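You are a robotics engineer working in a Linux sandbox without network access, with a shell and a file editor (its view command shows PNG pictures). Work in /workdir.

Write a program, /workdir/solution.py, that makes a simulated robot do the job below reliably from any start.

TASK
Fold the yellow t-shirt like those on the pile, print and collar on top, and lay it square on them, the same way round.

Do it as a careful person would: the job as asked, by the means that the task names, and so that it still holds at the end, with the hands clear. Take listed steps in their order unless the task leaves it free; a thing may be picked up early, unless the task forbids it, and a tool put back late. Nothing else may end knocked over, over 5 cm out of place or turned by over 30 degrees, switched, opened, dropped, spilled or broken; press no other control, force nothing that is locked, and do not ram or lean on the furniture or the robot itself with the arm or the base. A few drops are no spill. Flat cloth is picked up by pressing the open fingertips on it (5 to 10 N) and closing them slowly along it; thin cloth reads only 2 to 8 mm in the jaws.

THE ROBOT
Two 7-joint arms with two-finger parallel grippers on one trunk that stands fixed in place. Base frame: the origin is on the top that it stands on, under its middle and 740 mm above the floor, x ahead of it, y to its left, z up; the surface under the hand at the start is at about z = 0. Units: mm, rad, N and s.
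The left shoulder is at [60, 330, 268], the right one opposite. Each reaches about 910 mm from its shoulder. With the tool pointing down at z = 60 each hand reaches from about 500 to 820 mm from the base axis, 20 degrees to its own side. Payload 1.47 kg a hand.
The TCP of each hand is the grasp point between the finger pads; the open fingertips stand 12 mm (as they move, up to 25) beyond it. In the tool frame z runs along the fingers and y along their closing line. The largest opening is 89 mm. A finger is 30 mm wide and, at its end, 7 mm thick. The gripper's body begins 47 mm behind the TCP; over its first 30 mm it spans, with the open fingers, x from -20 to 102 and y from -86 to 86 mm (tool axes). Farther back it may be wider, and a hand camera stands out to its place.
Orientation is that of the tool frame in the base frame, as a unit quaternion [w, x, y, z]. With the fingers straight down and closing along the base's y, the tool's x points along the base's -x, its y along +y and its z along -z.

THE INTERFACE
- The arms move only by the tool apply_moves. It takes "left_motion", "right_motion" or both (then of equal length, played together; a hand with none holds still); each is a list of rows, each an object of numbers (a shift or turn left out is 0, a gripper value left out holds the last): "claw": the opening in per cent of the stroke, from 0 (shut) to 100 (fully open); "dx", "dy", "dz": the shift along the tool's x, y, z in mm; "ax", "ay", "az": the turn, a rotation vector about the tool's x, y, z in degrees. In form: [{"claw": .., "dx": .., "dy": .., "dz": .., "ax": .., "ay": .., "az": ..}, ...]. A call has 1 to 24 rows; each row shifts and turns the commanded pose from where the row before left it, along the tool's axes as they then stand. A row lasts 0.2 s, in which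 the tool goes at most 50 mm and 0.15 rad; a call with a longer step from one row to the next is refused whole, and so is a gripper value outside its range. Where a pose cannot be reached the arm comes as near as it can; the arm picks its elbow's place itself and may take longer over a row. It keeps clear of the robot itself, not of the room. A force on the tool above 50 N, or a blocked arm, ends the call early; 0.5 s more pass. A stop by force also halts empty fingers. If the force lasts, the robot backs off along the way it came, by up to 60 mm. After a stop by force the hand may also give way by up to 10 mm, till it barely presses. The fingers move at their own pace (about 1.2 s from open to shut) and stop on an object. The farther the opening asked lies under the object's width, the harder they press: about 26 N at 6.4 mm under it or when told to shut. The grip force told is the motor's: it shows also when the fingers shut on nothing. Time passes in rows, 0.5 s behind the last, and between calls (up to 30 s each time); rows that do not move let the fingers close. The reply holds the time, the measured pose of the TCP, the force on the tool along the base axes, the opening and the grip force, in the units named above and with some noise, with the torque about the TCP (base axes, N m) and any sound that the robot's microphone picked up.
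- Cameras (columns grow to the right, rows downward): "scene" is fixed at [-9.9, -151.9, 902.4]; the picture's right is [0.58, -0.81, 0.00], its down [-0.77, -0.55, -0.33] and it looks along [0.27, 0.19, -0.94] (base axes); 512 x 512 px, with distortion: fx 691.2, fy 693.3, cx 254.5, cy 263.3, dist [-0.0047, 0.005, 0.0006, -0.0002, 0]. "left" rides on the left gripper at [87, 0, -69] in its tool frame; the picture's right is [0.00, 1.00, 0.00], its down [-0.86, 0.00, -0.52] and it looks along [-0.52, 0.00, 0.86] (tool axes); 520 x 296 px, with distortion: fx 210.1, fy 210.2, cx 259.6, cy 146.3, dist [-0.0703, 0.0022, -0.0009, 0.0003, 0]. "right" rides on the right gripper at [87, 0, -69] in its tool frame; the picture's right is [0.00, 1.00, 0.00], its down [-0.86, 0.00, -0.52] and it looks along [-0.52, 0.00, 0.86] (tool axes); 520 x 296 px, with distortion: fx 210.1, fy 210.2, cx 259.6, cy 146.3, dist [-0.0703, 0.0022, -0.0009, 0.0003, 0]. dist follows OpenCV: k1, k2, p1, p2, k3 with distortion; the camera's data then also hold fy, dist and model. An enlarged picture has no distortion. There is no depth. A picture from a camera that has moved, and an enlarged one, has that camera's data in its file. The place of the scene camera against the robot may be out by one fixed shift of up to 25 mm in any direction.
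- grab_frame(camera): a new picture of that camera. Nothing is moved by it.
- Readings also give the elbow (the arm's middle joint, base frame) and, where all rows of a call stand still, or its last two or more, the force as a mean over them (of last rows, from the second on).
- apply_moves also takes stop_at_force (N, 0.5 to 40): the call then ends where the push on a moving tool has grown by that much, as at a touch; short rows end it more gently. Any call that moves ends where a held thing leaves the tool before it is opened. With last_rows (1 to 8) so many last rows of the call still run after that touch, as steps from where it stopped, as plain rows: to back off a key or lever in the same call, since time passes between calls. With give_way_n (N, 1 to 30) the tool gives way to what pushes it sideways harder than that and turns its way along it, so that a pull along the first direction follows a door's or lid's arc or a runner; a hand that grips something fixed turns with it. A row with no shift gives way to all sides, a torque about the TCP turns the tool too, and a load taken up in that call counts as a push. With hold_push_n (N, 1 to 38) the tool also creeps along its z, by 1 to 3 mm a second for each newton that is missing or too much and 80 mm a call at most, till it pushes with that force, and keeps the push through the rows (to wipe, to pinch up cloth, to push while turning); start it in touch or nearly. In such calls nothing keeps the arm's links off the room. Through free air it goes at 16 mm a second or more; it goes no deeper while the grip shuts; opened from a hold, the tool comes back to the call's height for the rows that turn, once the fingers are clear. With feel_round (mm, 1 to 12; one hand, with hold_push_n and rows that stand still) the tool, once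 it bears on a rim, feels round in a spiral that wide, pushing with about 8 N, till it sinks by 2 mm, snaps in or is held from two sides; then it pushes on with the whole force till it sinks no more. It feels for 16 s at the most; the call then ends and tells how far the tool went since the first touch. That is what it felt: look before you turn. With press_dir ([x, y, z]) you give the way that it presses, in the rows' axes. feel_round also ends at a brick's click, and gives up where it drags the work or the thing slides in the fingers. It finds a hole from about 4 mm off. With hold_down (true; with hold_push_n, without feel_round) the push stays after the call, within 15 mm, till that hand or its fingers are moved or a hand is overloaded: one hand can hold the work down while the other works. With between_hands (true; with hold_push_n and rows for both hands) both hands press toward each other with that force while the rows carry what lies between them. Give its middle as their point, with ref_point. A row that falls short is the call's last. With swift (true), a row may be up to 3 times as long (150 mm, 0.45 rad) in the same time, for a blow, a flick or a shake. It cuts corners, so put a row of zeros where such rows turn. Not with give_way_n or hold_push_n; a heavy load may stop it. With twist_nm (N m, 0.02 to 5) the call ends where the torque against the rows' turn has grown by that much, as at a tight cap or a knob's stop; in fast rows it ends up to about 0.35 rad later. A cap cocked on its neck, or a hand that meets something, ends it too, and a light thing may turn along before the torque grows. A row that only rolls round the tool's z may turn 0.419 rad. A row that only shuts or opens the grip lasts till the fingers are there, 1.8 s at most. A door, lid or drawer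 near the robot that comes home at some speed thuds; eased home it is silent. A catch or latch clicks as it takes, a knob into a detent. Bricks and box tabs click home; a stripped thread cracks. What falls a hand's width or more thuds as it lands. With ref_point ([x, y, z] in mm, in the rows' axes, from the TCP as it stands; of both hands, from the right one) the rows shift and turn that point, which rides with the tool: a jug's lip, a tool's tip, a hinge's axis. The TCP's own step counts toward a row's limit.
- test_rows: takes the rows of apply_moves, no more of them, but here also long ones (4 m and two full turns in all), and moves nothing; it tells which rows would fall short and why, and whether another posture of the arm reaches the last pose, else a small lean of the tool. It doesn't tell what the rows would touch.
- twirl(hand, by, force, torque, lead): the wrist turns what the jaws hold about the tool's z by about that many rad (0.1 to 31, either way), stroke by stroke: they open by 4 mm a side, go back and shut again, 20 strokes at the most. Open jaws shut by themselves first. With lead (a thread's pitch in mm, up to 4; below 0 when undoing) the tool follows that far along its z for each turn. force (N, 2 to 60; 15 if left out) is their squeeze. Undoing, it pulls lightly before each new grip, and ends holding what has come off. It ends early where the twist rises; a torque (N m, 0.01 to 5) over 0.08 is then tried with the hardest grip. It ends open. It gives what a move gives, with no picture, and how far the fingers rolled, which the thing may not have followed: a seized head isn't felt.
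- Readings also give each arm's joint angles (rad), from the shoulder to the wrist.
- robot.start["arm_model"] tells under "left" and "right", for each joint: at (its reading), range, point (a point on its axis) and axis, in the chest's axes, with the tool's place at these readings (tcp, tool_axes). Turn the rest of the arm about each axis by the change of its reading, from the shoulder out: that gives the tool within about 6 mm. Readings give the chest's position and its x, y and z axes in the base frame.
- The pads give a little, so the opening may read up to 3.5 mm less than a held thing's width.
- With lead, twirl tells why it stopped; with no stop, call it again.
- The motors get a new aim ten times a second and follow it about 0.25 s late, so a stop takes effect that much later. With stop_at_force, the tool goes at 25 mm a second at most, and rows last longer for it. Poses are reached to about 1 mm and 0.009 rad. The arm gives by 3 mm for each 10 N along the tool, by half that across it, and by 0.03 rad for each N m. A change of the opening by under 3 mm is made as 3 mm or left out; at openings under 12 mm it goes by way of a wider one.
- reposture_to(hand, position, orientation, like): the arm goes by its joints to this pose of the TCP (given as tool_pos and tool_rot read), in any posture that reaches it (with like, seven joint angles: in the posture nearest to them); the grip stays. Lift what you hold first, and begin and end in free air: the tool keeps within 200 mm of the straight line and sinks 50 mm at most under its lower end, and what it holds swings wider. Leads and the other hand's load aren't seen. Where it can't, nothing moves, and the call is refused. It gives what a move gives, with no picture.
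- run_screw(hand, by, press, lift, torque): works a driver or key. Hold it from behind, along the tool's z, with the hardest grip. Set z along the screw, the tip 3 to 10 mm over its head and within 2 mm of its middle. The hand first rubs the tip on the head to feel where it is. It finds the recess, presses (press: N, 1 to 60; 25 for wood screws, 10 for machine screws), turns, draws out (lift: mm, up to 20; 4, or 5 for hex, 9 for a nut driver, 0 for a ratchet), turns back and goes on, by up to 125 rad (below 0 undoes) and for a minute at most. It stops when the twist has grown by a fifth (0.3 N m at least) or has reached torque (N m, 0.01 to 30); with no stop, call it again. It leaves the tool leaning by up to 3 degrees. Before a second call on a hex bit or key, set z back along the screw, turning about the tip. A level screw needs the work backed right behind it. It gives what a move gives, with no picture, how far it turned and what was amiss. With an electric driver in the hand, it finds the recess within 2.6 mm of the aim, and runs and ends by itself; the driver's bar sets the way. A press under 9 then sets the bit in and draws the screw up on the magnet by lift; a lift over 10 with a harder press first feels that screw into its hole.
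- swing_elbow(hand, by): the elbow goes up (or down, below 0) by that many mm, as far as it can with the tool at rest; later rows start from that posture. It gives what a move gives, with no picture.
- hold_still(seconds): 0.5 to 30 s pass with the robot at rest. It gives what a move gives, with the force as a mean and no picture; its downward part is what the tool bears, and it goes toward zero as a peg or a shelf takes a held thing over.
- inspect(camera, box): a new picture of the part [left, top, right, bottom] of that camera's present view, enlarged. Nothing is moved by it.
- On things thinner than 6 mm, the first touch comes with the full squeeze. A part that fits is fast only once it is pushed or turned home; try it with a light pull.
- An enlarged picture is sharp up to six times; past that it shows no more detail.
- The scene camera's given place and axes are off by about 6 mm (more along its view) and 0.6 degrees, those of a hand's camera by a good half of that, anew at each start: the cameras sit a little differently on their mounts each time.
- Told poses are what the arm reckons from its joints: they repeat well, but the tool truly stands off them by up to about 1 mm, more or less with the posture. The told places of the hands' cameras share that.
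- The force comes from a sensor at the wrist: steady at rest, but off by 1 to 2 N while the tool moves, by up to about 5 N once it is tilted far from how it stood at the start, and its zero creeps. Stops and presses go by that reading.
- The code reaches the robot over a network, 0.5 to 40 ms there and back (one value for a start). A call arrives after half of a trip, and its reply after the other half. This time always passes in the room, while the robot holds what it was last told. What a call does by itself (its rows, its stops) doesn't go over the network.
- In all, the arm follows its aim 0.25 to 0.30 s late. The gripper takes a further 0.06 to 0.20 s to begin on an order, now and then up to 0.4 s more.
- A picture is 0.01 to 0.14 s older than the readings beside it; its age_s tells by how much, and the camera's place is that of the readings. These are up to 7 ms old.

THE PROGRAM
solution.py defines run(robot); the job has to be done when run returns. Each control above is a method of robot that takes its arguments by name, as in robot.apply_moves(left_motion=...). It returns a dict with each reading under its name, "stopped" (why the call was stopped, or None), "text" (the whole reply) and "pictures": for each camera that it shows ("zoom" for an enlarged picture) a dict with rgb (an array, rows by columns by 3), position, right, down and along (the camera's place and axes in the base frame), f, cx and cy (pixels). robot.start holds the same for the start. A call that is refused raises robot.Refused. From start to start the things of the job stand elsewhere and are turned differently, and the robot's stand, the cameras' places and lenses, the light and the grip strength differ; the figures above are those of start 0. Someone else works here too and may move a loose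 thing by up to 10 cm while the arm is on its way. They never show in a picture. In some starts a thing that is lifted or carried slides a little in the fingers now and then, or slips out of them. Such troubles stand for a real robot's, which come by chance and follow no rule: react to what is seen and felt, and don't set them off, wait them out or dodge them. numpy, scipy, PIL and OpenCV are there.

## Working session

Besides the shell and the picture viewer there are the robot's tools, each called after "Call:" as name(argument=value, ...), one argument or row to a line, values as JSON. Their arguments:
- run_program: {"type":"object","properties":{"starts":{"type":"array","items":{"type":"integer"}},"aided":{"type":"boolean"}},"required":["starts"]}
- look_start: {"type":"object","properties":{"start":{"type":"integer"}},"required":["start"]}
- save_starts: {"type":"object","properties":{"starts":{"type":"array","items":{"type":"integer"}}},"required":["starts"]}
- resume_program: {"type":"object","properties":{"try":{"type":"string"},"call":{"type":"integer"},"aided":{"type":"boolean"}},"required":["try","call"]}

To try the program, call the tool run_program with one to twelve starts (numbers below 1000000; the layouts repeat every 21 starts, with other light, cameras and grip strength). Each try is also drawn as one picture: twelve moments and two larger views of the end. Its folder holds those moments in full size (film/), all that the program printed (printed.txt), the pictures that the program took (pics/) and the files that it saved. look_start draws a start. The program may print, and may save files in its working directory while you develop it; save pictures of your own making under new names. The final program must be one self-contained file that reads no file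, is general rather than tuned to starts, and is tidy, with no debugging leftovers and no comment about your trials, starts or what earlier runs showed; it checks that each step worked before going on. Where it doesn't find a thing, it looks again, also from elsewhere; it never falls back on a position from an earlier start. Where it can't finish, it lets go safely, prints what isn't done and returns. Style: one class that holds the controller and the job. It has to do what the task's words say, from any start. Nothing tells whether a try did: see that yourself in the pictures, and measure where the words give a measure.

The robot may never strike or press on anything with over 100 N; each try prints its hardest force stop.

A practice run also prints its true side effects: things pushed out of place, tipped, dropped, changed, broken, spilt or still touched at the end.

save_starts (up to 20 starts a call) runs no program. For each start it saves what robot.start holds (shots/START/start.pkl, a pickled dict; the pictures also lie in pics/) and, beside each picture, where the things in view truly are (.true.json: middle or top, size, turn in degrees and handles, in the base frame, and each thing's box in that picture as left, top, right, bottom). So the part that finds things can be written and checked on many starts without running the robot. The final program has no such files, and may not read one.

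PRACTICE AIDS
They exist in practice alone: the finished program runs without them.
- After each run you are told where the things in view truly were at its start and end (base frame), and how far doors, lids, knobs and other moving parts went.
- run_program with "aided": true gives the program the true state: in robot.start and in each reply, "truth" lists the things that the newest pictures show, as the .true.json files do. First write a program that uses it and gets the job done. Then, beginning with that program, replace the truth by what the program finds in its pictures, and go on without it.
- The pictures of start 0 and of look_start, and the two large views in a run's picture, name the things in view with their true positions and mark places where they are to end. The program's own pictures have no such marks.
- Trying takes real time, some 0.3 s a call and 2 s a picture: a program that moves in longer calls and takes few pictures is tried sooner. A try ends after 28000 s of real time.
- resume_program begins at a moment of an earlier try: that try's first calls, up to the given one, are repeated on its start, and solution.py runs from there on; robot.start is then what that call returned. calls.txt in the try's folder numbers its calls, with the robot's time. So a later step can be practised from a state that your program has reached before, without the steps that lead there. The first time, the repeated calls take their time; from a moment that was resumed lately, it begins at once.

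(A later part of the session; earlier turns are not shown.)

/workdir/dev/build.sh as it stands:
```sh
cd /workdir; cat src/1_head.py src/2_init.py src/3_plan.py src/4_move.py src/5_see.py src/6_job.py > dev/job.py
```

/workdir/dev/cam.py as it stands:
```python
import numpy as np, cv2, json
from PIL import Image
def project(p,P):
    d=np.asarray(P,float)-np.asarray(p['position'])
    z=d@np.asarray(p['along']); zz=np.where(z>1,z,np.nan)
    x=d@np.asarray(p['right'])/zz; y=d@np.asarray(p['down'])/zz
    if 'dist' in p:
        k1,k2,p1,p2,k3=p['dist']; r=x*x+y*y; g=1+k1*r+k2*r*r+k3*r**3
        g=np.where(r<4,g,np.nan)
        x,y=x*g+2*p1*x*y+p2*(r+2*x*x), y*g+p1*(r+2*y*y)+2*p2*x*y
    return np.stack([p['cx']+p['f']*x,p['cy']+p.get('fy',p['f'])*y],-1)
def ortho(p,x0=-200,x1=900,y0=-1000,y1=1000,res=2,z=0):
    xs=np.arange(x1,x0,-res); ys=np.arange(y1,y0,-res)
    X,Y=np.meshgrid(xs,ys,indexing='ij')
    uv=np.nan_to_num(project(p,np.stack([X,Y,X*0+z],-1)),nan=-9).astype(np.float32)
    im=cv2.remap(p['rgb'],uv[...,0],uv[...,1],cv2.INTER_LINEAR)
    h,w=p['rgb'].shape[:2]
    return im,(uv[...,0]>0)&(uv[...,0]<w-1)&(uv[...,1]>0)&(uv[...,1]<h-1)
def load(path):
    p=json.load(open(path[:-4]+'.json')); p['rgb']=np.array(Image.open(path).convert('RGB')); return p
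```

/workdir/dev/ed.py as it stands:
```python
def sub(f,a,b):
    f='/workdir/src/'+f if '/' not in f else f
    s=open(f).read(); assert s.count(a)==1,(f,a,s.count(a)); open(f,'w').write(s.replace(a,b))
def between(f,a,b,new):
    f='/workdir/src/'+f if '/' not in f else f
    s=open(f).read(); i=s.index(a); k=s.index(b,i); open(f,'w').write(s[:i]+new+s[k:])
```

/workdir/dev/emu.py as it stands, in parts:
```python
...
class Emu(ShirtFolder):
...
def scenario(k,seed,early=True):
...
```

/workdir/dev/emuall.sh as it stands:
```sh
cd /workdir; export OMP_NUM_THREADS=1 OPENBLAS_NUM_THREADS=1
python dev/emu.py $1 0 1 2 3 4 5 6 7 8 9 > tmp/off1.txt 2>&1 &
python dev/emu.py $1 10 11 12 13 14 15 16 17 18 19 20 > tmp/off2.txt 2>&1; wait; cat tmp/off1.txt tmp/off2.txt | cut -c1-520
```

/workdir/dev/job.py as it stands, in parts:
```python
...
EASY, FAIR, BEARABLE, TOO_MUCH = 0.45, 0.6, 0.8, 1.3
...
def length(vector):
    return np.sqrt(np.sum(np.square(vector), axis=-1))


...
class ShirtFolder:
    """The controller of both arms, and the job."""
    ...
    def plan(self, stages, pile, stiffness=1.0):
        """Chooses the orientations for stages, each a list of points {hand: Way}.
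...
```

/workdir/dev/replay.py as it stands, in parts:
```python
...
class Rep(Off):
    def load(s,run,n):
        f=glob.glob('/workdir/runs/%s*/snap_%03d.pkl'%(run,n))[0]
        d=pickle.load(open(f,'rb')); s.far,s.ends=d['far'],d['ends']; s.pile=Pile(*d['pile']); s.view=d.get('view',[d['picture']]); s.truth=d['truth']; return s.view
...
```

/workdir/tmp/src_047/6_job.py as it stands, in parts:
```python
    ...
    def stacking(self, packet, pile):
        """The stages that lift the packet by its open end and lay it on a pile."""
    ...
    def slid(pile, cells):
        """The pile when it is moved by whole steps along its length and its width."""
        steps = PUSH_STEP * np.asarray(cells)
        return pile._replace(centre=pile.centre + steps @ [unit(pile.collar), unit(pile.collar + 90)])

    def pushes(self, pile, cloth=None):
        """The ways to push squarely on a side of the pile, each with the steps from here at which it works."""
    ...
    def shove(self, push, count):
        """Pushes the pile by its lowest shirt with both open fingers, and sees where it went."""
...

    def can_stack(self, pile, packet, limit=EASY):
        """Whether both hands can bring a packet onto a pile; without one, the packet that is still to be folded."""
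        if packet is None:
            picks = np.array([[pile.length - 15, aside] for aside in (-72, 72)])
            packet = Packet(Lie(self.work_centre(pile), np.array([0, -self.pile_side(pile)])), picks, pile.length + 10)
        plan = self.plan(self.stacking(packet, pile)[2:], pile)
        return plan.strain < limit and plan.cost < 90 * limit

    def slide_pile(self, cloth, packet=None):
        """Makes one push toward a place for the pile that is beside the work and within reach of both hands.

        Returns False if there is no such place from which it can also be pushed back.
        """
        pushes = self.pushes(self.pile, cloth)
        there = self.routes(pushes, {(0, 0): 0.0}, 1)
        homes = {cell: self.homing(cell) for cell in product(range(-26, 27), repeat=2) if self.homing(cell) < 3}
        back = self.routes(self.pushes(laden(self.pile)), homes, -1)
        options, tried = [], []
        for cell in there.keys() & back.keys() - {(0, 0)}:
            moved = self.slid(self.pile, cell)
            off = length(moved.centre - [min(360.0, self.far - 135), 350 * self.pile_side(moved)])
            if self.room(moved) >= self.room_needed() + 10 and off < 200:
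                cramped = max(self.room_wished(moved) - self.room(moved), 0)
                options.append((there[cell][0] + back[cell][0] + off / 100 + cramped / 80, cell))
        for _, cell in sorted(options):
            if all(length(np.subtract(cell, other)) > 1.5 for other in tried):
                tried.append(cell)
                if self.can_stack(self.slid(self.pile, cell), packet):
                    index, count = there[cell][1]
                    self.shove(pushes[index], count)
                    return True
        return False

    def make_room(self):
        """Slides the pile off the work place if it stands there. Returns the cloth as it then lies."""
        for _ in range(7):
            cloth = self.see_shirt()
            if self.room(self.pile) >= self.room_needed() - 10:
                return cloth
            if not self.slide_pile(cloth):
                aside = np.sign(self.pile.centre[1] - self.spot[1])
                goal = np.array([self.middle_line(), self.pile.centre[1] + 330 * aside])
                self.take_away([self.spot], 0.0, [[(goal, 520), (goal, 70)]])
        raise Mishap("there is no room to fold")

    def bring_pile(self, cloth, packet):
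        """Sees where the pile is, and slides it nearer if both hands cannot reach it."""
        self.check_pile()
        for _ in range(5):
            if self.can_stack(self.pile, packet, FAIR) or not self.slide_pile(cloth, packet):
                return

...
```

View /workdir/tmp/a.png

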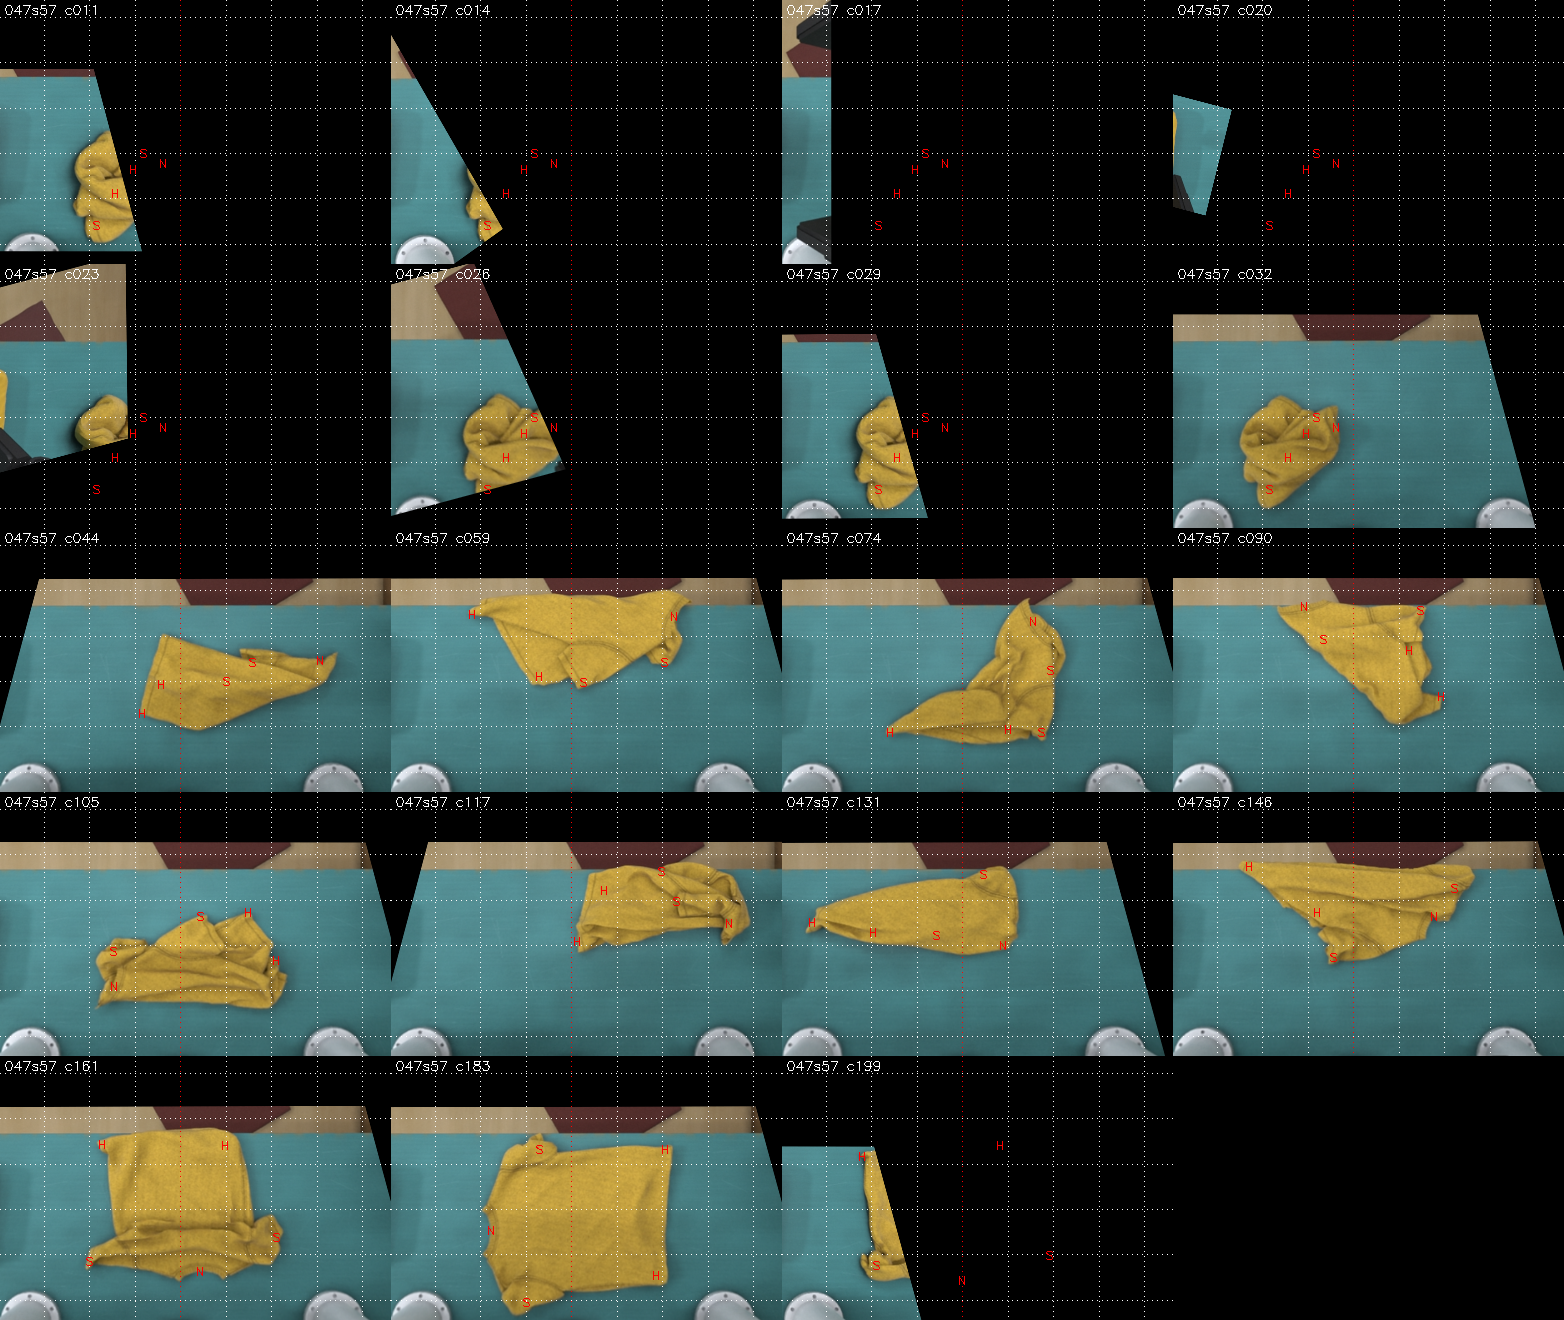

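```bash
cd /workdir; python - <<'E'
import sys; sys.path.insert(0,'dev')
from ed import *
sub('6_job.py','''        plan = self.plan(self.stacking(packet, pile)[2:], pile)
        return plan.strain < limit and plan.cost < 90 * limit
''','''        stages = self.stacking(packet, pile)
        whole = self.plan(stages, pile)
        if whole.strain > BEARABLE or whole.cost > 200:
            return False
        grasp = self.plan(stages[:2], pile)
        return whole.strain < max(limit, grasp.strain + 0.05) and whole.cost - grasp.cost < 90 * limit
''')
E
bash dev/build.sh; time bash dev/emuall.sh 1
```

```text
== 0 room trail:1/0.00 trail:1/0.00 spread:2/0.00 spread2:2/0.00 spread2:2/0.02 lay:12/0.02 lay:9/0.01 relay:10/0.06 respread:6/0.00 fold:6/0.02 fold:4/0.00 halve:10/0.02 bring:9/0.06 stack:30/0.16 return 16s
== 1 [l>[297 330]] room:11/0.07 trail:1/0.01 trail:0/0.00 spread:1/0.00 spread2:2/0.00 spread2:5/0.00 lay:7/0.01 lay:10/0.04 relay:8/0.05 respread:2/0.01 fold:14/0.34 fold:5/0.04 halve:17/0.01 [l>[307 369]] bring:10/0.10 stack:43/0.37 !!an arm has no room in stack:1384>pinch:645>glide:540 l[467, -236, 110, 4, 0, 0] q[-0.95  0.97 -0.    0.85 -0.    1.32 -1.03] r[269, -235, 109, 4, 12, 24] q[ 0.01 -0.55  0.    2.84  0.45  1.13 -0.28]
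 [l>[196 -78]] return 38s
== 2 room trail:4/0.03 trail:0/0.00 spread:2/0.00 spread2:3/0.00 spread2:3/0.00 lay:8/0.00 lay:9/0.03 relay:7/0.00 respread:3/0.01 fold:4/0.00 fold:5/0.02 halve:10/0.02 bring:3/0.01 stack:92/1.16 !!the arms cannot reach in stack:1383>best_plan:413 l[164, 537, 360, 0, -11, 0] q[ 1.35 -0.87 -0.    2.3  -0.21  1.67  1.33] r[400, -440, 260, 0, 0, 0] q[-0.31 -0.41 -0.    2.28 -0.    1.28 -0.31]
   left strain 0.00 at [309 265 289 -45  12 -12] q [-0.19 -0.48 -0.    2.22 -0.06  1.69  0.58] short 0 rear -87 front 439
   right strain 0.24 at [107 462  86 -89  36 -36] q [1.32 1.13 0.   0.88 0.98 0.99 2.15] short 1 rear -18 front 319
   gap 19 [44, 0, 15] [140 609 186 -74   0   0] [143 463 186 -89  48 -36]
 return 24s
== 3 room trail:0/0.00 trail:0/0.00 spread:2/0.00 spread2:2/0.01 spread2:6/0.10 lay:7/0.01 lay:10/0.06 relay:7/0.01 respread:3/0.02 fold:5/0.03 fold:5/0.04 halve:12/0.04 bring:6/0.30 stack:27/0.10 return 14s
== 4 room trail:1/0.00 trail:0/0.00 spread:1/0.00 spread2:2/0.00 spread2:5/0.10 lay:7/0.02 lay:11/0.06 relay:7/0.02 respread:3/0.01 fold:8/0.12 fold:5/0.03 halve:27/0.57 bring:5/0.09 stack:21/0.09 return 13s
== 5 [r>[400 301]] [l>[360 370]] room:4/0.05 trail:0/0.00 trail:0/0.00 spread:1/0.00 spread2:2/0.00 spread2:5/0.11 lay:8/0.02 lay:9/0.03 relay:7/0.02 respread:3/0.00 fold:6/0.04 fold:5/0.04 halve:13/0.11 bring:5/0.04 stack:28/0.05 [l>[400 301]] [l>[331 261]] return 26s
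== 6 room trail:1/0.01 trail:0/0.00 spread:2/0.00 spread2:3/0.00 spread2:3/0.00 lay:9/0.00 lay:10/0.03 relay:7/0.00 respread:3/0.00 fold:5/0.01 fold:6/0.04 halve:13/0.03 [l>[377 464]] bring:3/0.01 stack:33/0.27 [l>[219 551]] return 23s
== 7 room trail:0/0.00 trail:0/0.00 spread:2/0.00 spread2:2/0.01 spread2:4/0.06 lay:8/0.01 lay:10/0.05 relay:7/0.01 respread:3/0.01 fold:5/0.01 fold:5/0.03 halve:18/0.39 bring:3/0.03 stack:19/0.03 return 14s
== 8 [r>[ 372 -352]] room:14/0.14 trail:4/0.00 trail:1/0.00 spread:2/0.00 spread2:2/0.00 spread2:2/0.00 lay:7/0.01 lay:10/0.00 relay:7/0.01 respread:2/0.00 fold:5/0.03 fold:7/0.10 halve:19/0.23 bring:11/0.15 stack:19/0.15 [r>[ 259 -140]] return 22s
== 9 room trail:5/0.04 trail:0/0.00 spread:2/0.00 spread2:3/0.00 spread2:3/0.02 lay:9/0.00 lay:9/0.03 relay:7/0.00 respread:3/0.00 fold:5/0.03 fold:5/0.02 halve:13/0.03 [l>[391 666]] [l>[344 492]] bring:3/0.01 stack:30/0.29 [l>[391 666]] [l>[294 692]] return 30s
== 10 [l>[327 371]] room:3/0.00 trail:5/0.04 trail:0/0.00 spread:2/0.00 spread2:2/0.00 spread2:3/0.00 lay:8/0.00 lay:9/0.03 relay:7/0.00 respread:4/0.02 fold:5/0.01 fold:5/0.03 halve:11/0.04 bring:3/0.00 stack:22/0.17 [l>[278 116]] return 18s
== 11 room trail:0/0.00 trail:0/0.00 spread:1/0.00 spread2:2/0.00 spread2:5/0.08 lay:7/0.03 lay:9/0.04 relay:7/0.02 respread:3/0.00 fold:7/0.08 fold:5/0.03 halve:16/0.19 bring:6/0.10 stack:21/0.10 return 13s
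== 12 room trail:1/0.00 trail:1/0.00 spread:2/0.00 spread2:2/0.00 spread2:2/0.00 lay:13/0.03 lay:9/0.01 relay:10/0.03 respread:7/0.08 fold:6/0.05 fold:4/0.01 halve:16/0.29 bring:10/0.07 stack:25/0.13 return 15s
== 13 room trail:7/0.13 trail:0/0.00 spread:1/0.00 spread2:2/0.01 spread2:2/0.00 lay:8/0.01 lay:11/0.05 relay:7/0.01 respread:3/0.04 fold:10/0.16 fold:5/0.01 halve:18/0.29 [l>[394 618]] [l>[362 360]] bring:4/0.03 stack:17/0.04 [l>[394 618]] [l>[215 640]] return 24s
== 14 room trail:0/0.00 trail:0/0.00 spread:1/0.00 spread2:2/0.00 spread2:2/0.00 lay:8/0.02 lay:10/0.06 relay:7/0.02 respread:3/0.00 fold:7/0.08 fold:5/0.02 halve:13/0.26 bring:3/0.01 stack:28/0.28 return 11s
== 15 room trail:0/0.00 trail:0/0.00 spread:0/0.00 spread2:2/0.00 spread2:2/0.00 lay:8/0.08 lay:18/0.22 relay:9/0.07 respread:5/0.00 fold:15/0.21 fold:6/0.00 halve:20/0.41 bring:13/0.33 stack:45/0.33 return 11s
== 16 room trail:0/0.00 trail:0/0.00 spread:2/0.00 spread2:3/0.00 spread2:3/0.00 lay:8/0.00 lay:9/0.03 relay:7/0.00 respread:3/0.00 fold:5/0.02 fold:5/0.02 halve:13/0.03 bring:3/0.01 stack:51/0.32 return 12s
== 17 room trail:2/0.00 trail:0/0.00 spread:2/0.00 spread2:3/0.00 spread2:3/0.00 lay:9/0.00 lay:9/0.03 relay:7/0.00 respread:3/0.00 fold:6/0.19 fold:5/0.05 halve:10/0.01 bring:3/0.01 stack:27/0.30 return 11s
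== 18 room trail:2/0.00 trail:0/0.00 spread:2/0.00 spread2:2/0.00 spread2:3/0.00 lay:8/0.00 lay:9/0.03 relay:8/0.01 respread:4/0.01 fold:6/0.05 fold:5/0.01 halve:18/0.03 bring:3/0.00 stack:22/0.08 return 14s
== 19 [l>[292 357]] room:10/0.09 trail:1/0.00 trail:1/0.03 spread:1/0.03 spread2:2/0.01 spread2:3/0.01 lay:8/0.02 lay:16/0.01 relay:9/0.02 respread:7/0.18 fold:17/0.20 fold:6/0.04 halve:24/0.41 bring:13/0.26 stack:33/0.26 [l>[281 278]] return 17s
== 20 [l>[236 204]] [r>[352 235]] [l>[315 370]] room:3/0.00 trail:6/0.05 trail:0/0.00 spread:1/0.00 spread2:3/0.01 spread2:4/0.03 lay:8/0.03 lay:9/0.04 relay:7/0.00 respread:4/0.01 fold:5/0.02 fold:5/0.01 halve:19/0.22 bring:3/0.02 stack:24/0.35 [l>[383 119]] [l>[267  88]] return 25s
real	3m41.963s
user	6m11.669s
sys	0m17.482s
```

```bash
cd /workdir; sed -n 1,30p dev/offline.py | cut -c1-260; cat > tmp/d2.py <<'E'
import sys; sys.path.insert(0,'/workdir/dev')
from emu import *
k=int(sys.argv[1]); seed=int(sys.argv[2])
def can_stack(s,pile,packet,limit=EASY):
    s.log=[]; r=ShirtFolder.can_stack(s,pile,packet,limit); print('can',pile.centre.round(),round(pile.collar),limit,r,[(round(p.cost),round(float(p.strain),2)) for p,_ in s.log]); return r
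Emu.can_stack=can_stack
def routes(pushes,starts,sense):
    r=ShirtFolder.routes(pushes,starts,sense); print('routes',sense,len(starts),len(r)); return r
Emu.routes=staticmethod(routes)
print(scenario(k,seed,False))
E
export OMP_NUM_THREADS=1; python tmp/d2.py 2 1 | cut -c1-300
```

```text
import sys,time; sys.path.insert(0,'/workdir/dev')
import job
from job import *
from cam import load
np.set_printoptions(precision=2,suppress=True,linewidth=170)
A=lambda *a:np.array(a,float)
LAY={0:(680,-900,600,265,-425,-96),1:(675,-620,880,204,-80,-104),2:(565,-510,990,221,534,91),3:(565,-715,780,318,348,111),4:(565,-790,685,351,310,89),5:(560,-800,700,326,253,120),6:(565,-480,1010,218,549,61),7:(565,-700,800,326,321,91),8:(665,-585,890,259,-148
class Off(ShirtFolder):
    def __init__(s,k=4):
        s.cells = ORIGIN + CELL * np.moveaxis(np.indices(GRID), 0, -1)
        f,a,b,x,y,t=LAY[k]; s.far=f; s.ends=(a,b); s.pile=Pile(A(x,y),wrap(t+90),213,180,53); s.home=None; s.stacked=False; s.misses=0; s.barred=set(); s.mounts={}; s.holding=set(); s.aim={h:s.rest_pose(h) for h in HANDS}; s.log=[]
    def plan(s,st,pile,*a):
        p=super().plan(st,pile,*a); s.log.append((p,pile)); return p
    def pinch(s,paths,claw=45,pinned=None,depth=0):
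        s.tilt=''
        if depth:
            for hand,path in paths.items():
                level = path[-1] - path[-1, 5] * ROLL; sign=np.sign(tool_frame(level)[1][:2, 1] @ pinned); tilts = np.arange(0.0, 21.0, 2.0)
                joints, short = s.upright_posture(hand, level - np.outer(tilts, sign * ROLL)); ok=tilts[s.strain(joints, s.balls(hand, joints), short, None) < BEARABLE]
                s.tilt+=f' {hand[0]}{level[:5].astype(int).tolist()}t{ok.min(initial=99):.0f}-{ok.max(initial=-1):.0f}'.replace(', ',',')
    def peek(s): pass
    def settle(s,t): pass
    def hover(s,*a): pass
    def glide(s,p,*a,**k):
        for h in p: s.aim[h]=np.array(p[h][-1])
    def release(s,*a): pass
    def command(s,*a,**k): pass
    def stretch(s,m): pass
    def check_pile(s): pass
    def shove(s,p,n):
can [230. 538.] -179 0.6 False [(92, 1.12), (92, 1.12)]
routes 1 1 13
routes -1 9 386
can [231. 458.] -179 0.45 False [(48, 0.23), (3, 0.0)]
can [230. 498.] -179 0.45 False [(78, 0.79), (78, 0.79), (3, 0.0)]
== 2 room fold:6/0.04 fold:5/0.01 halve:17/0.06 bring:3/0.00 stack:92/1.12 !!the arms cannot reach in stack:1383>best_plan:413 l[164, 537, 360, 0, -11, 0] q[ 1.35 -0.87 -0.    2.3  -0.21  1.67  1.33] r[400, -440, 260, 0, 0, 0] q[-0.31 -0.41 -0.    2.28 -0.    1.28 -0.31]
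   left strain 0.00 at [314 413 288 -62   9  -9] q [ 0.21 -0.54  0.    2.27  0.11  1.61  1.27] short 0 rear -104 front 422
   right strain 0.23 at [107 463  86 -89  36 -36] q [1.32 1.13 0.   0.88 0.98 0.99 2.15] short 1 rear -18 front 320
   gap 19 [45, 0, 15] [140 609 186 -74   0   0] [143 463 186 -89  48 -36]
 return
```

```bash
cd /workdir; python - <<'E'
import sys; sys.path.insert(0,'dev')
from ed import *
between('6_job.py','    def can_stack(self','        if packet is None:','''    def hardship(self, pile, packet):
        """How strained both arms are in bringing a packet onto a pile; without one, the packet still to be folded."""
''')
sub('6_job.py','''        if whole.strain > BEARABLE or whole.cost > 200:
            return False
        grasp = self.plan(stages[:2], pile)
        return whole.strain < max(limit, grasp.strain + 0.05) and whole.cost - grasp.cost < 90 * limit
''','''        if whole.strain > BEARABLE:
            return np.inf
        grasp = self.plan(stages[:2], pile)
        return max(whole.strain * (whole.strain > grasp.strain + 0.05), (whole.cost - grasp.cost) / 90)
''')
sub('6_job.py','def slide_pile(self, cloth, packet=None):','def slide_pile(self, cloth, packet=None, worst=EASY):')
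sub('6_job.py','options, tried = [], []','options, tried = [], {}')
between('6_job.py','''            if all(length(np.subtract(cell, other)) > 1.5''','    def make_room','''            if all(length(np.subtract(cell, other)) > 1.5 for other in tried):
                tried[cell] = self.hardship(self.slid(self.pile, cell), packet)
                if tried[cell] < EASY:
                    break
        if min(tried.values(), default=np.inf) >= worst:
            return False
        index, count = there[min(tried, key=tried.get)][1]
        self.shove(pushes[index], count)
        return True

''')
sub('6_job.py','''            if self.can_stack(self.pile, packet, FAIR) or not self.slide_pile(cloth, packet):
                return''','''            hardship = self.hardship(self.pile, packet)
            if hardship < FAIR or not self.slide_pile(cloth, packet, hardship - 0.15):
                return''')
E
cat dev/ed.py; bash dev/build.sh; sed -i 's/^def can_stack.*/def hardship(s,pile,packet):/; s/ShirtFolder.can_stack(s,pile,packet,limit)/ShirtFolder.hardship(s,pile,packet)/; s/round(pile.collar),limit,/round(pile.collar),/; s/Emu.can_stack=can_stack/Emu.hardship=hardship/' tmp/d2.py; export OMP_NUM_THREADS=1; python tmp/d2.py 2 1 | cut -c1-300;  python tmp/d2.py 1 1 | cut -c1-400; grep -n "def hardship" -A12 src/6_job.py
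```

```text
def sub(f,a,b):
    f='/workdir/src/'+f if '/' not in f else f
    s=open(f).read(); assert s.count(a)==1,(f,a,s.count(a)); open(f,'w').write(s.replace(a,b))
def between(f,a,b,new):
    f='/workdir/src/'+f if '/' not in f else f
    s=open(f).read(); i=s.index(a); k=s.index(b,i); open(f,'w').write(s[:i]+new+s[k:])
can [230. 538.] -179 inf [(92, 1.12), (92, 1.12)]
routes 1 1 13
routes -1 9 386
can [231. 458.] -179 0.49775826323360645 [(48, 0.23), (3, 0.0)]
can [230. 498.] -179 0.8300581858382053 [(78, 0.79), (78, 0.79), (3, 0.0)]
can [231. 458.] -179 0.4977582632336064 [(48, 0.23), (3, 0.0)]
routes 1 1 13
== 2 room fold:6/0.04 fold:5/0.01 halve:17/0.06 [l>[231 458]] bring:3/0.00 stack:48/0.23 [r>[230 538]] return
routes 1 1 15
routes -1 9 604
routes 1 1 534
routes -1 9 604
can [317. 408.] -14 0.5981356448952261 [(29, 0.6), (12, 0.15), (12, 0.15)]
can [307. 369.] -14 inf [(86, 4.79), (86, 4.79)]
can [297. 330.] -14 0.37847357988357544 [(34, 0.38), (11, 0.07)]
can [297. 330.] -14 0.7019708156585693 [(41, 0.7), (10, 0.04)]
routes 1 1 579
routes -1 9 715
can [307. 369.] -14 0.7019708156585693 [(42, 0.7), (10, 0.04)]
can [317. 408.] -14 0.7019708156585693 [(41, 0.7), (10, 0.04)]
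can [326. 446.] -14 0.7019708156585693 [(33, 0.7), (10, 0.04)]
can [293. 311.] -14 0.7019708156585693 [(38, 0.7), (10, 0.04)]
can [336. 485.] -14 0.7019708156585693 [(38, 0.7), (10, 0.04)]
can [346. 524.] -14 0.7019708156585693 [(44, 0.7), (10, 0.04)]
can [399. 490.] -14 0.7019708156585693 [(45, 0.7), (10, 0.04)]
can [438. 480.] -14 0.7019708156585693 [(47, 0.7), (10, 0.04)]
can [380. 412.] -14 0.7019708156585693 [(37, 0.7), (10, 0.04)]
can [370. 374.] -14 0.7019708156585693 [(35, 0.7), (10, 0.04)]
can [477. 471.] -14 0.7019708156585693 [(54, 0.7), (10, 0.04)]
can [390. 451.] -14 0.7019708156585693 [(34, 0.7), (10, 0.04)]
can [424. 422.] -14 0.7019708156585693 [(38, 0.7), (10, 0.04)]
can [361. 335.] -14 0.7019708156585693 [(35, 0.7), (10, 0.04)]
can [414. 383.] -14 0.7019708156585693 [(38, 0.7), (10, 0.04)]
can [516. 461.] -14 0.7019708156585693 [(72, 0.7), (10, 0.04)]
can [390. 534.] -14 0.7019708156585693 [(59, 0.7), (10, 0.04)]
can [404. 345.] -14 0.7019708156585693 [(36, 0.7), (10, 0.04)]
can [428. 524.] -14 0.6152006983757019 [(62, 0.62), (10, 0.04)]
can [302. 514.] -14 0.7019708156585693 [(43, 0.7), (10, 0.04)]
can [462. 413.] -14 0.7019708156585693 [(42, 0.7), (10, 0.04)]
can [467. 514.] -14 inf [(106, 1.9), (106, 1.9)]
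can [453. 374.] -14 0.7019708156585693 [(38, 0.7), (10, 0.04)]
can [263. 524.] -14 0.7019708156585693 [(52, 0.7), (10, 0.04)]
can [506. 422.] -14 0.7019708156585693 [(60, 0.7), (10, 0.04)]
can [443. 335.] -14 0.1742901729477612 [(25, 0.03), (10, 0.04)]
can [341. 505.] -14 0.7019708156585693 [(42, 0.7), (10, 0.04)]
routes 1 1 579
routes -1 0 0
routes 1 1 696
routes 1 1 840
== 1 [l>[297 330]] room:11/0.07 fold:8/0.13 fold:5/0.02 halve:11/0.00 [r>[341 505]] bring:10/0.04 stack:42/0.70 !!an arm has no room in stack:1384>pinch:645>glide:540 l[489, -247, 109, 1, -11, 0] q[-0.99  0.91 -0.    0.98  0.2   1.14 -1.08] r[271, -239, 109, 1, 12, 36] q[-0.2  -0.49 -0.    2.86  0.61  1.2  -0.51]
 [l>[215   0]] [r>[196 -78]] return
514:    def hardship(self, pile, packet):
515-        """How strained both arms are in bringing a packet onto a pile; without one, the packet still to be folded."""
516-        if packet is None:
517-            picks = np.array([[pile.length - 15, aside] for aside in (-72, 72)])
518-            packet = Packet(Lie(self.work_centre(pile), np.array([0, -self.pile_side(pile)])), picks, pile.length + 10)
519-        stages = self.stacking(packet, pile)
520-        whole = self.plan(stages, pile)
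521-        if whole.strain > BEARABLE:
522-            return np.inf
523-        grasp = self.plan(stages[:2], pile)
524-        return max(whole.strain * (whole.strain > grasp.strain + 0.05), (whole.cost - grasp.cost) / 90)
525-
526-    def slide_pile(self, cloth, packet=None, worst=EASY):
```

```bash
cd /workdir; ls runs/047_start50 | head -50 | tr '\n' ' '; cat runs/047_start50/printed.txt | head -20; python - <<'E'
import pickle,glob
for r in (50,55):
    f=sorted(glob.glob(f'/workdir/runs/047_start{r}/snap_*.pkl'))[-1]
    d=pickle.load(open(f,'rb'))
    for t in d['truth']: print(t)
E
grep -E "strip|packet|picks|square|halve|grip|peek" runs/047_start{50,55,61,48}/log.txt | cut -c1-220 | grep -v "^.*\[[0-9]\{1,3\}s " | tail -60
```

```text
calls.txt film film.png log.txt moves.txt pics printed.txt snap_011.pkl snap_014.pkl snap_017.pkl snap_020.pkl snap_023.pkl snap_026.pkl snap_029.pkl snap_032.pkl snap_039.pkl snap_042.pkl snap_055.pkl snap_072.pkl snap_088.pkl snap_104.pkl snap_123.pkl snap_139.pkl snap_155.pkl snap_158.pkl snap_172.pkl snap_175.pkl snap_202.pkl snap_210.pkl snap_214.pkl solution.py state_001.pkl state_029.pkl state_036.pkl state_039.pkl state_051.pkl state_067.pkl state_083.pkl state_099.pkl state_118.pkl state_134.pkl state_150.pkl state_172.pkl state_202.pkl state_206.pkl state_211.pkl The shirt lies folded on the pile.
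runs/047_start50/log.txt:[1140s t=221 c109]   grip [2.7, 3.1]
runs/047_start50/log.txt:[1372s t=260 c128]   grip [3.1, 4.3]
runs/047_start50/log.txt:[1481s t=284 c144]   grip [2.7, 3.9]
runs/047_start50/log.txt:[1575s t=298 c155] strip [87. 88. 90. 90. 90. 89. 89. 89. 89. 88. 92. 92.] [85. 88. 88. 90. 90. 91. 91. 89. 89. 90. 90. 88.]
runs/047_start50/log.txt:[1575s t=298 c155] strip widths [-3.2  0.8] length 439.063294183974 neck 0.7621573647060771
runs/047_start50/log.txt:[1580s t=300 c158] > halve Lie(origin=array([361. , 243.5]), axis=array([-0., -1.]))
runs/047_start50/log.txt:[1580s t=300 c158] halve [410.2 414.9] [-74.7  73.3]
runs/047_start50/log.txt:[1619s t=315 c164]   grip [3.9, 4.7]
runs/047_start50/log.txt:[1737s t=331 c172] packet [2.1 0.8] crooked 2.8229571543455867 print [65.9  0.2] neck -7.5846748098904335
runs/047_start50/log.txt:[1737s t=331 c172] picks 187.847912025369 [-67.2  70.9] 220.5143751722153
runs/047_start50/log.txt:[1819s t=351 c182]   grip [8.6, 6.6]
runs/047_start50/log.txt:[2171s t=373 c193]   peek before release [[418, -312, 95], [442, -354, 77], [378, -422, 71], [338, -323, 70]] neck [427.0, -335.0, 90.0]
runs/047_start50/log.txt:[2211s t=377 c197]   peek after release [[426, -307, 83], [444, -350, 73], [378, -422, 71], [337, -323, 71]] neck [443.0, -327.0, 71.0]
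runs/047_start50/log.txt:[2222s t=386 c202] square [ 7.9 -0.9  0.4 -1.3] print off [-1.3  2.6]
runs/047_start55/log.txt:[1008s t=205 c120]   grip [4.8, 4.0]
runs/047_start55/log.txt:[1129s t=220 c128] packet [-10.8  -1.1] crooked -3.6581309370858275 print [57.2  3.2] neck 1.7002103531841328
runs/047_start55/log.txt:[1129s t=220 c128] picks 186.73724559828375 [-70.1  68. ] 205.73724559828375
runs/047_start55/log.txt:[1280s t=284 c150]   grip [8.0, 7.2]
runs/047_start55/log.txt:[1524s t=301 c160]   peek before release [[263, 352, 90], [271, 405, 100], [375, 367, 67], [349, 307, 71]] neck [280.0, 376.0, 121.0]
runs/047_start55/log.txt:[1571s t=305 c164]   peek after release [[257, 358, 76], [262, 398, 70], [375, 368, 67], [349, 307, 71]] neck [249.0, 381.0, 69.0]
runs/047_start55/log.txt:[1587s t=312 c169] square [-7.1 -2.5 12.5  1.9] print off [5.3 5.4]
runs/047_start61/log.txt:[1031s t=210 c125] strip [84. 87. 88. 88. 87. 88. 89. 88. 87. 88. 89. 90.] [87. 86. 87. 88. 89. 88. 89. 90. 89. 88. 87. 87.]
runs/047_start61/log.txt:[1031s t=210 c125] strip widths [-5.6 -1.7] length 440.32427037058 neck -0.3825990075005308
runs/047_start61/log.txt:[1035s t=212 c128] > halve Lie(origin=array([ 275.4, -225.6]), axis=array([-0.,  1.]))
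runs/047_start61/log.txt:[1035s t=212 c128] halve [411.6 405.9] [-74.2  72.1]
runs/047_start61/log.txt:[1076s t=223 c133]   grip [4.8, 2.9]
runs/047_start61/log.txt:[1192s t=235 c141] packet [-0.6 12.1] crooked 0.2693942907096233 print [54.9  6.5] neck 14.329680436695703
runs/047_start61/log.txt:[1192s t=235 c141] picks 189.16935618787778 [-69.3  70.8] 216.09570049194969
runs/047_start61/log.txt:[1255s t=252 c149]   grip [8.3, 7.2]
runs/047_start61/log.txt:[1507s t=269 c158]   peek before release [[215, 360, 98], [228, 412, 108], [326, 421, 71], [318, 262, 69]] neck [233.0, 374.0, 125.0]
runs/047_start61/log.txt:[1563s t=276 c164]   peek after release [[196, 367, 70], [201, 408, 80], [326, 421, 71], [316, 261, 68]] neck [184.0, 381.0, 70.0]
runs/047_start61/log.txt:[1572s t=282 c169] square [-6.9  7.7 13.4  4.4] print off [1.7 3.4]
runs/047_start48/log.txt:[1210s t=208 c107]   grip [3.2, 4.0]
runs/047_start48/log.txt:[1404s t=239 c122]   grip [2.8]
runs/047_start48/log.txt:[1603s t=272 c136]   grip [3.2, 4.8]
runs/047_start48/log.txt:[1854s t=307 c151]   grip [3.6, 4.4]
runs/047_start48/log.txt:[2035s t=338 c166]   grip [2.8, 3.2]
runs/047_start48/log.txt:[2248s t=377 c185]   grip [4.0, 4.0]
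runs/047_start48/log.txt:[2354s t=402 c201]   grip [3.2, 2.8]
runs/047_start48/log.txt:[2450s t=418 c212] strip [89. 91. 91. 90. 90. 93. 93. 93. 92. 94. 93. 91.] [90. 91. 91. 91. 90. 90. 91. 93. 93. 94. 94. 91.]
runs/047_start48/log.txt:[2450s t=418 c212] strip widths [1.3 5.8] length 434.18990625276456 neck 6.602728539534169
runs/047_start48/log.txt:[2455s t=420 c215] > halve Lie(origin=array([ 356.2, -212. ]), axis=array([0.1, 1. ]))
runs/047_start48/log.txt:[2455s t=420 c215] halve [406.  400.8] [-62.2  76.1]
runs/047_start48/log.txt:[2498s t=435 c221]   grip [4.4, 6.4]
runs/047_start48/log.txt:[2584s t=451 c229] packet [-7.4 13.6] crooked -1.037519260392235 print [54.5  1.8] neck -10.738819890196034
runs/047_start48/log.txt:[2584s t=451 c229] picks 189.10818871079601 [-77.7  73.6] 209.52285846544078
runs/047_start48/log.txt:[2675s t=492 c244]   grip [8.0, 5.2]
runs/047_start48/log.txt:[2891s t=514 c258]   peek before release [[287, 454, 86], [351, 539, 96], [412, 491, 71], [396, 483, 67]] neck [318.0, 500.0, 114.0]
runs/047_start48/log.txt:[2923s t=519 c262]   peek after release [[283, 459, 70], [331, 546, 71], [413, 491, 71], [397, 484, 67]] neck [304.0, 514.0, 66.0]
runs/047_start48/log.txt:[2934s t=527 c267] square [-4.5 15.4  5.2 -1.3] print off [ 2.1 -8. ]Traceback (most recent call last):
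  File "<stdin>", line 4, in <module>
ModuleNotFoundError: No module named 'job'
```

```bash
cd /workdir; python dev/ends.py 047_start50 047_start55 047_start61 047_start48 047_start58 047_start46 047_start62; cat dev/ends.py
```

```text
"ends.py RUN... : packet before stacking and the top view after it"
import sys,glob,pickle,re; sys.path.insert(0,'/workdir/dev')
from cam import *
ims=[]
for r in sys.argv[1:]:
  for d in sorted(glob.glob('/workdir/runs/%s'%r)):
    log=open(d+'/log.txt').read()
    for pat in (r'c(\d+)\] packet',r'c(\d+)\] square'):
      m=re.findall(pat,log)
      if not m: ims.append(np.zeros((400,400,3),np.uint8)); continue
      fs=[f for f in sorted(glob.glob(d+'/snap_*.pkl')) if int(f[-7:-4])<=int(m[-1])]
      top=pickle.load(open(fs[-1],'rb')); p=top['pile']; sh=[t for t in top['truth'] or [] if 'own_corners' in t]
      if 'square' in pat: x,y=p.centre; z=p.top+22
      else: x,y=(top['view'][0]['position'][:2]); z=10
      res=.8; box=[int(x)-160,int(x)+160,int(y)-160,int(y)+160]
      im=ortho(top['picture'],*box,res,z)[0].copy()[:400,:400]
      px=lambda q:(int((box[3]-q[1])/res),int((box[1]-q[0])/res))
      a=np.radians(p.collar); u=np.array([np.cos(a),np.sin(a)]); v=np.array([-u[1],u[0]])
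      cv2.polylines(im,[np.array([px(p.centre+i*u*p.length/2+k*v*p.width/2) for i,k in((1,1),(1,-1),(-1,-1),(-1,1))])],True,(255,255,255),1)
      for t in sh:
            for n,q in zip('HHSSN',t['own_corners']+[t['neck']]): cv2.putText(im,n,(px(q)[0]-4,px(q)[1]+4),0,.4,(255,0,0),1)
      cv2.putText(im,d.split('/')[-1],(4,14),0,.45,(255,255,255),1); ims.append(im)
while len(ims)%4: ims.append(ims[0]*0)
Image.fromarray(np.vstack([np.hstack(ims[i:i+4]) for i in range(0,len(ims),4)])).save('/workdir/tmp/a.png')
```

View /workdir/tmp/a.png

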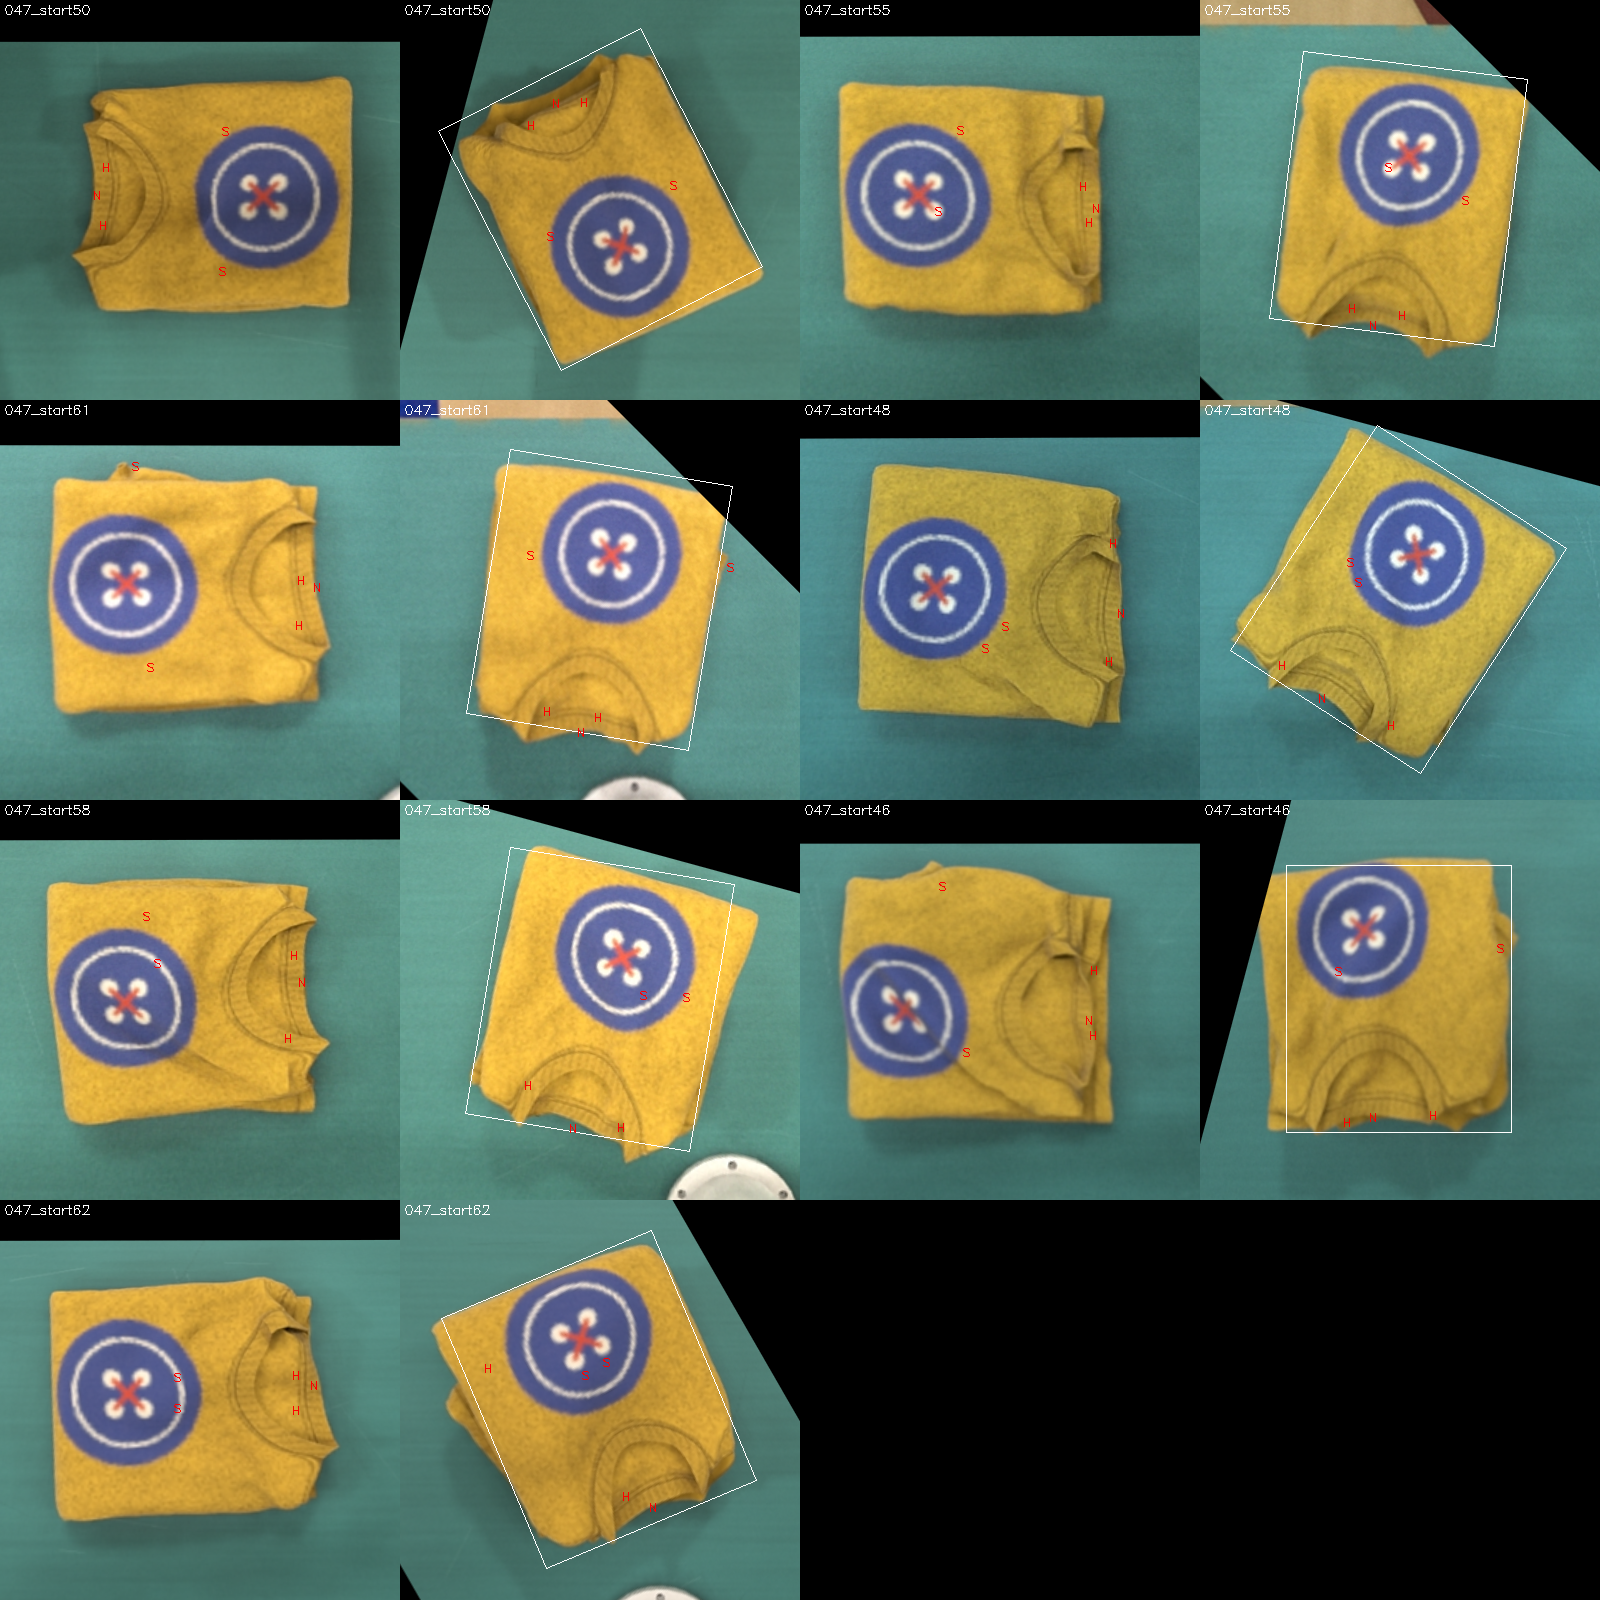

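```bash
cd /workdir; for r in 50 55 61 62 44 42 48 58 46; do c=$(grep "> halve" runs/047_start$r/log.txt | sed 's/.* c\([0-9]*\)\].*/\1/' | head -1); echo "== $r $(grep -E '\] halve' runs/047_start$r/log.txt | cut -d']' -f2-)"; python dev/mv.py 047_start$r $((c+1)) $((c+10)) | grep apply_moves | cut -c1-250; done; cat dev/mv.py
```

```text
== 50  halve [410.2 414.9] [-74.7  73.3]
== 55  halve [411.4 403.5] [-55.6  78.8]
== 61  halve [411.6 405.9] [-74.2  72.1]
== 62  halve [397.3 410.3] [-74.6  73.4]
== 44  halve [404.1 411.1] [-76.8  60.8]
== 42  halve [413.9 411.2] [-70.6  60.6]
== 48  halve [406.  400.8] [-62.2  76.1]
== 58  halve [406.8 406.3] [-71.4  70.6]
== 46  halve [413.  407.8] [-58.3  74.7]
import sys,re,glob
r,a,b=sys.argv[1],int(sys.argv[2]),int(sys.argv[3])
for l in open(glob.glob('/workdir/runs/%s*/moves.txt'%r)[0] if 'start' not in r else '/workdir/runs/%s/moves.txt'%r):
    n=int(re.search(r' c(\d+)\]',l).group(1))
    if a<=n<=b:
        l=re.sub(r" T\[[^\]]*\]| e\[[^\]]*\]|_motion|'|, ",lambda m:',' if m.group(0)==', ' else '',l); l=l.replace('apply_moves ','').replace('reposture_to','rep')
        print(l.strip()[:230])
```

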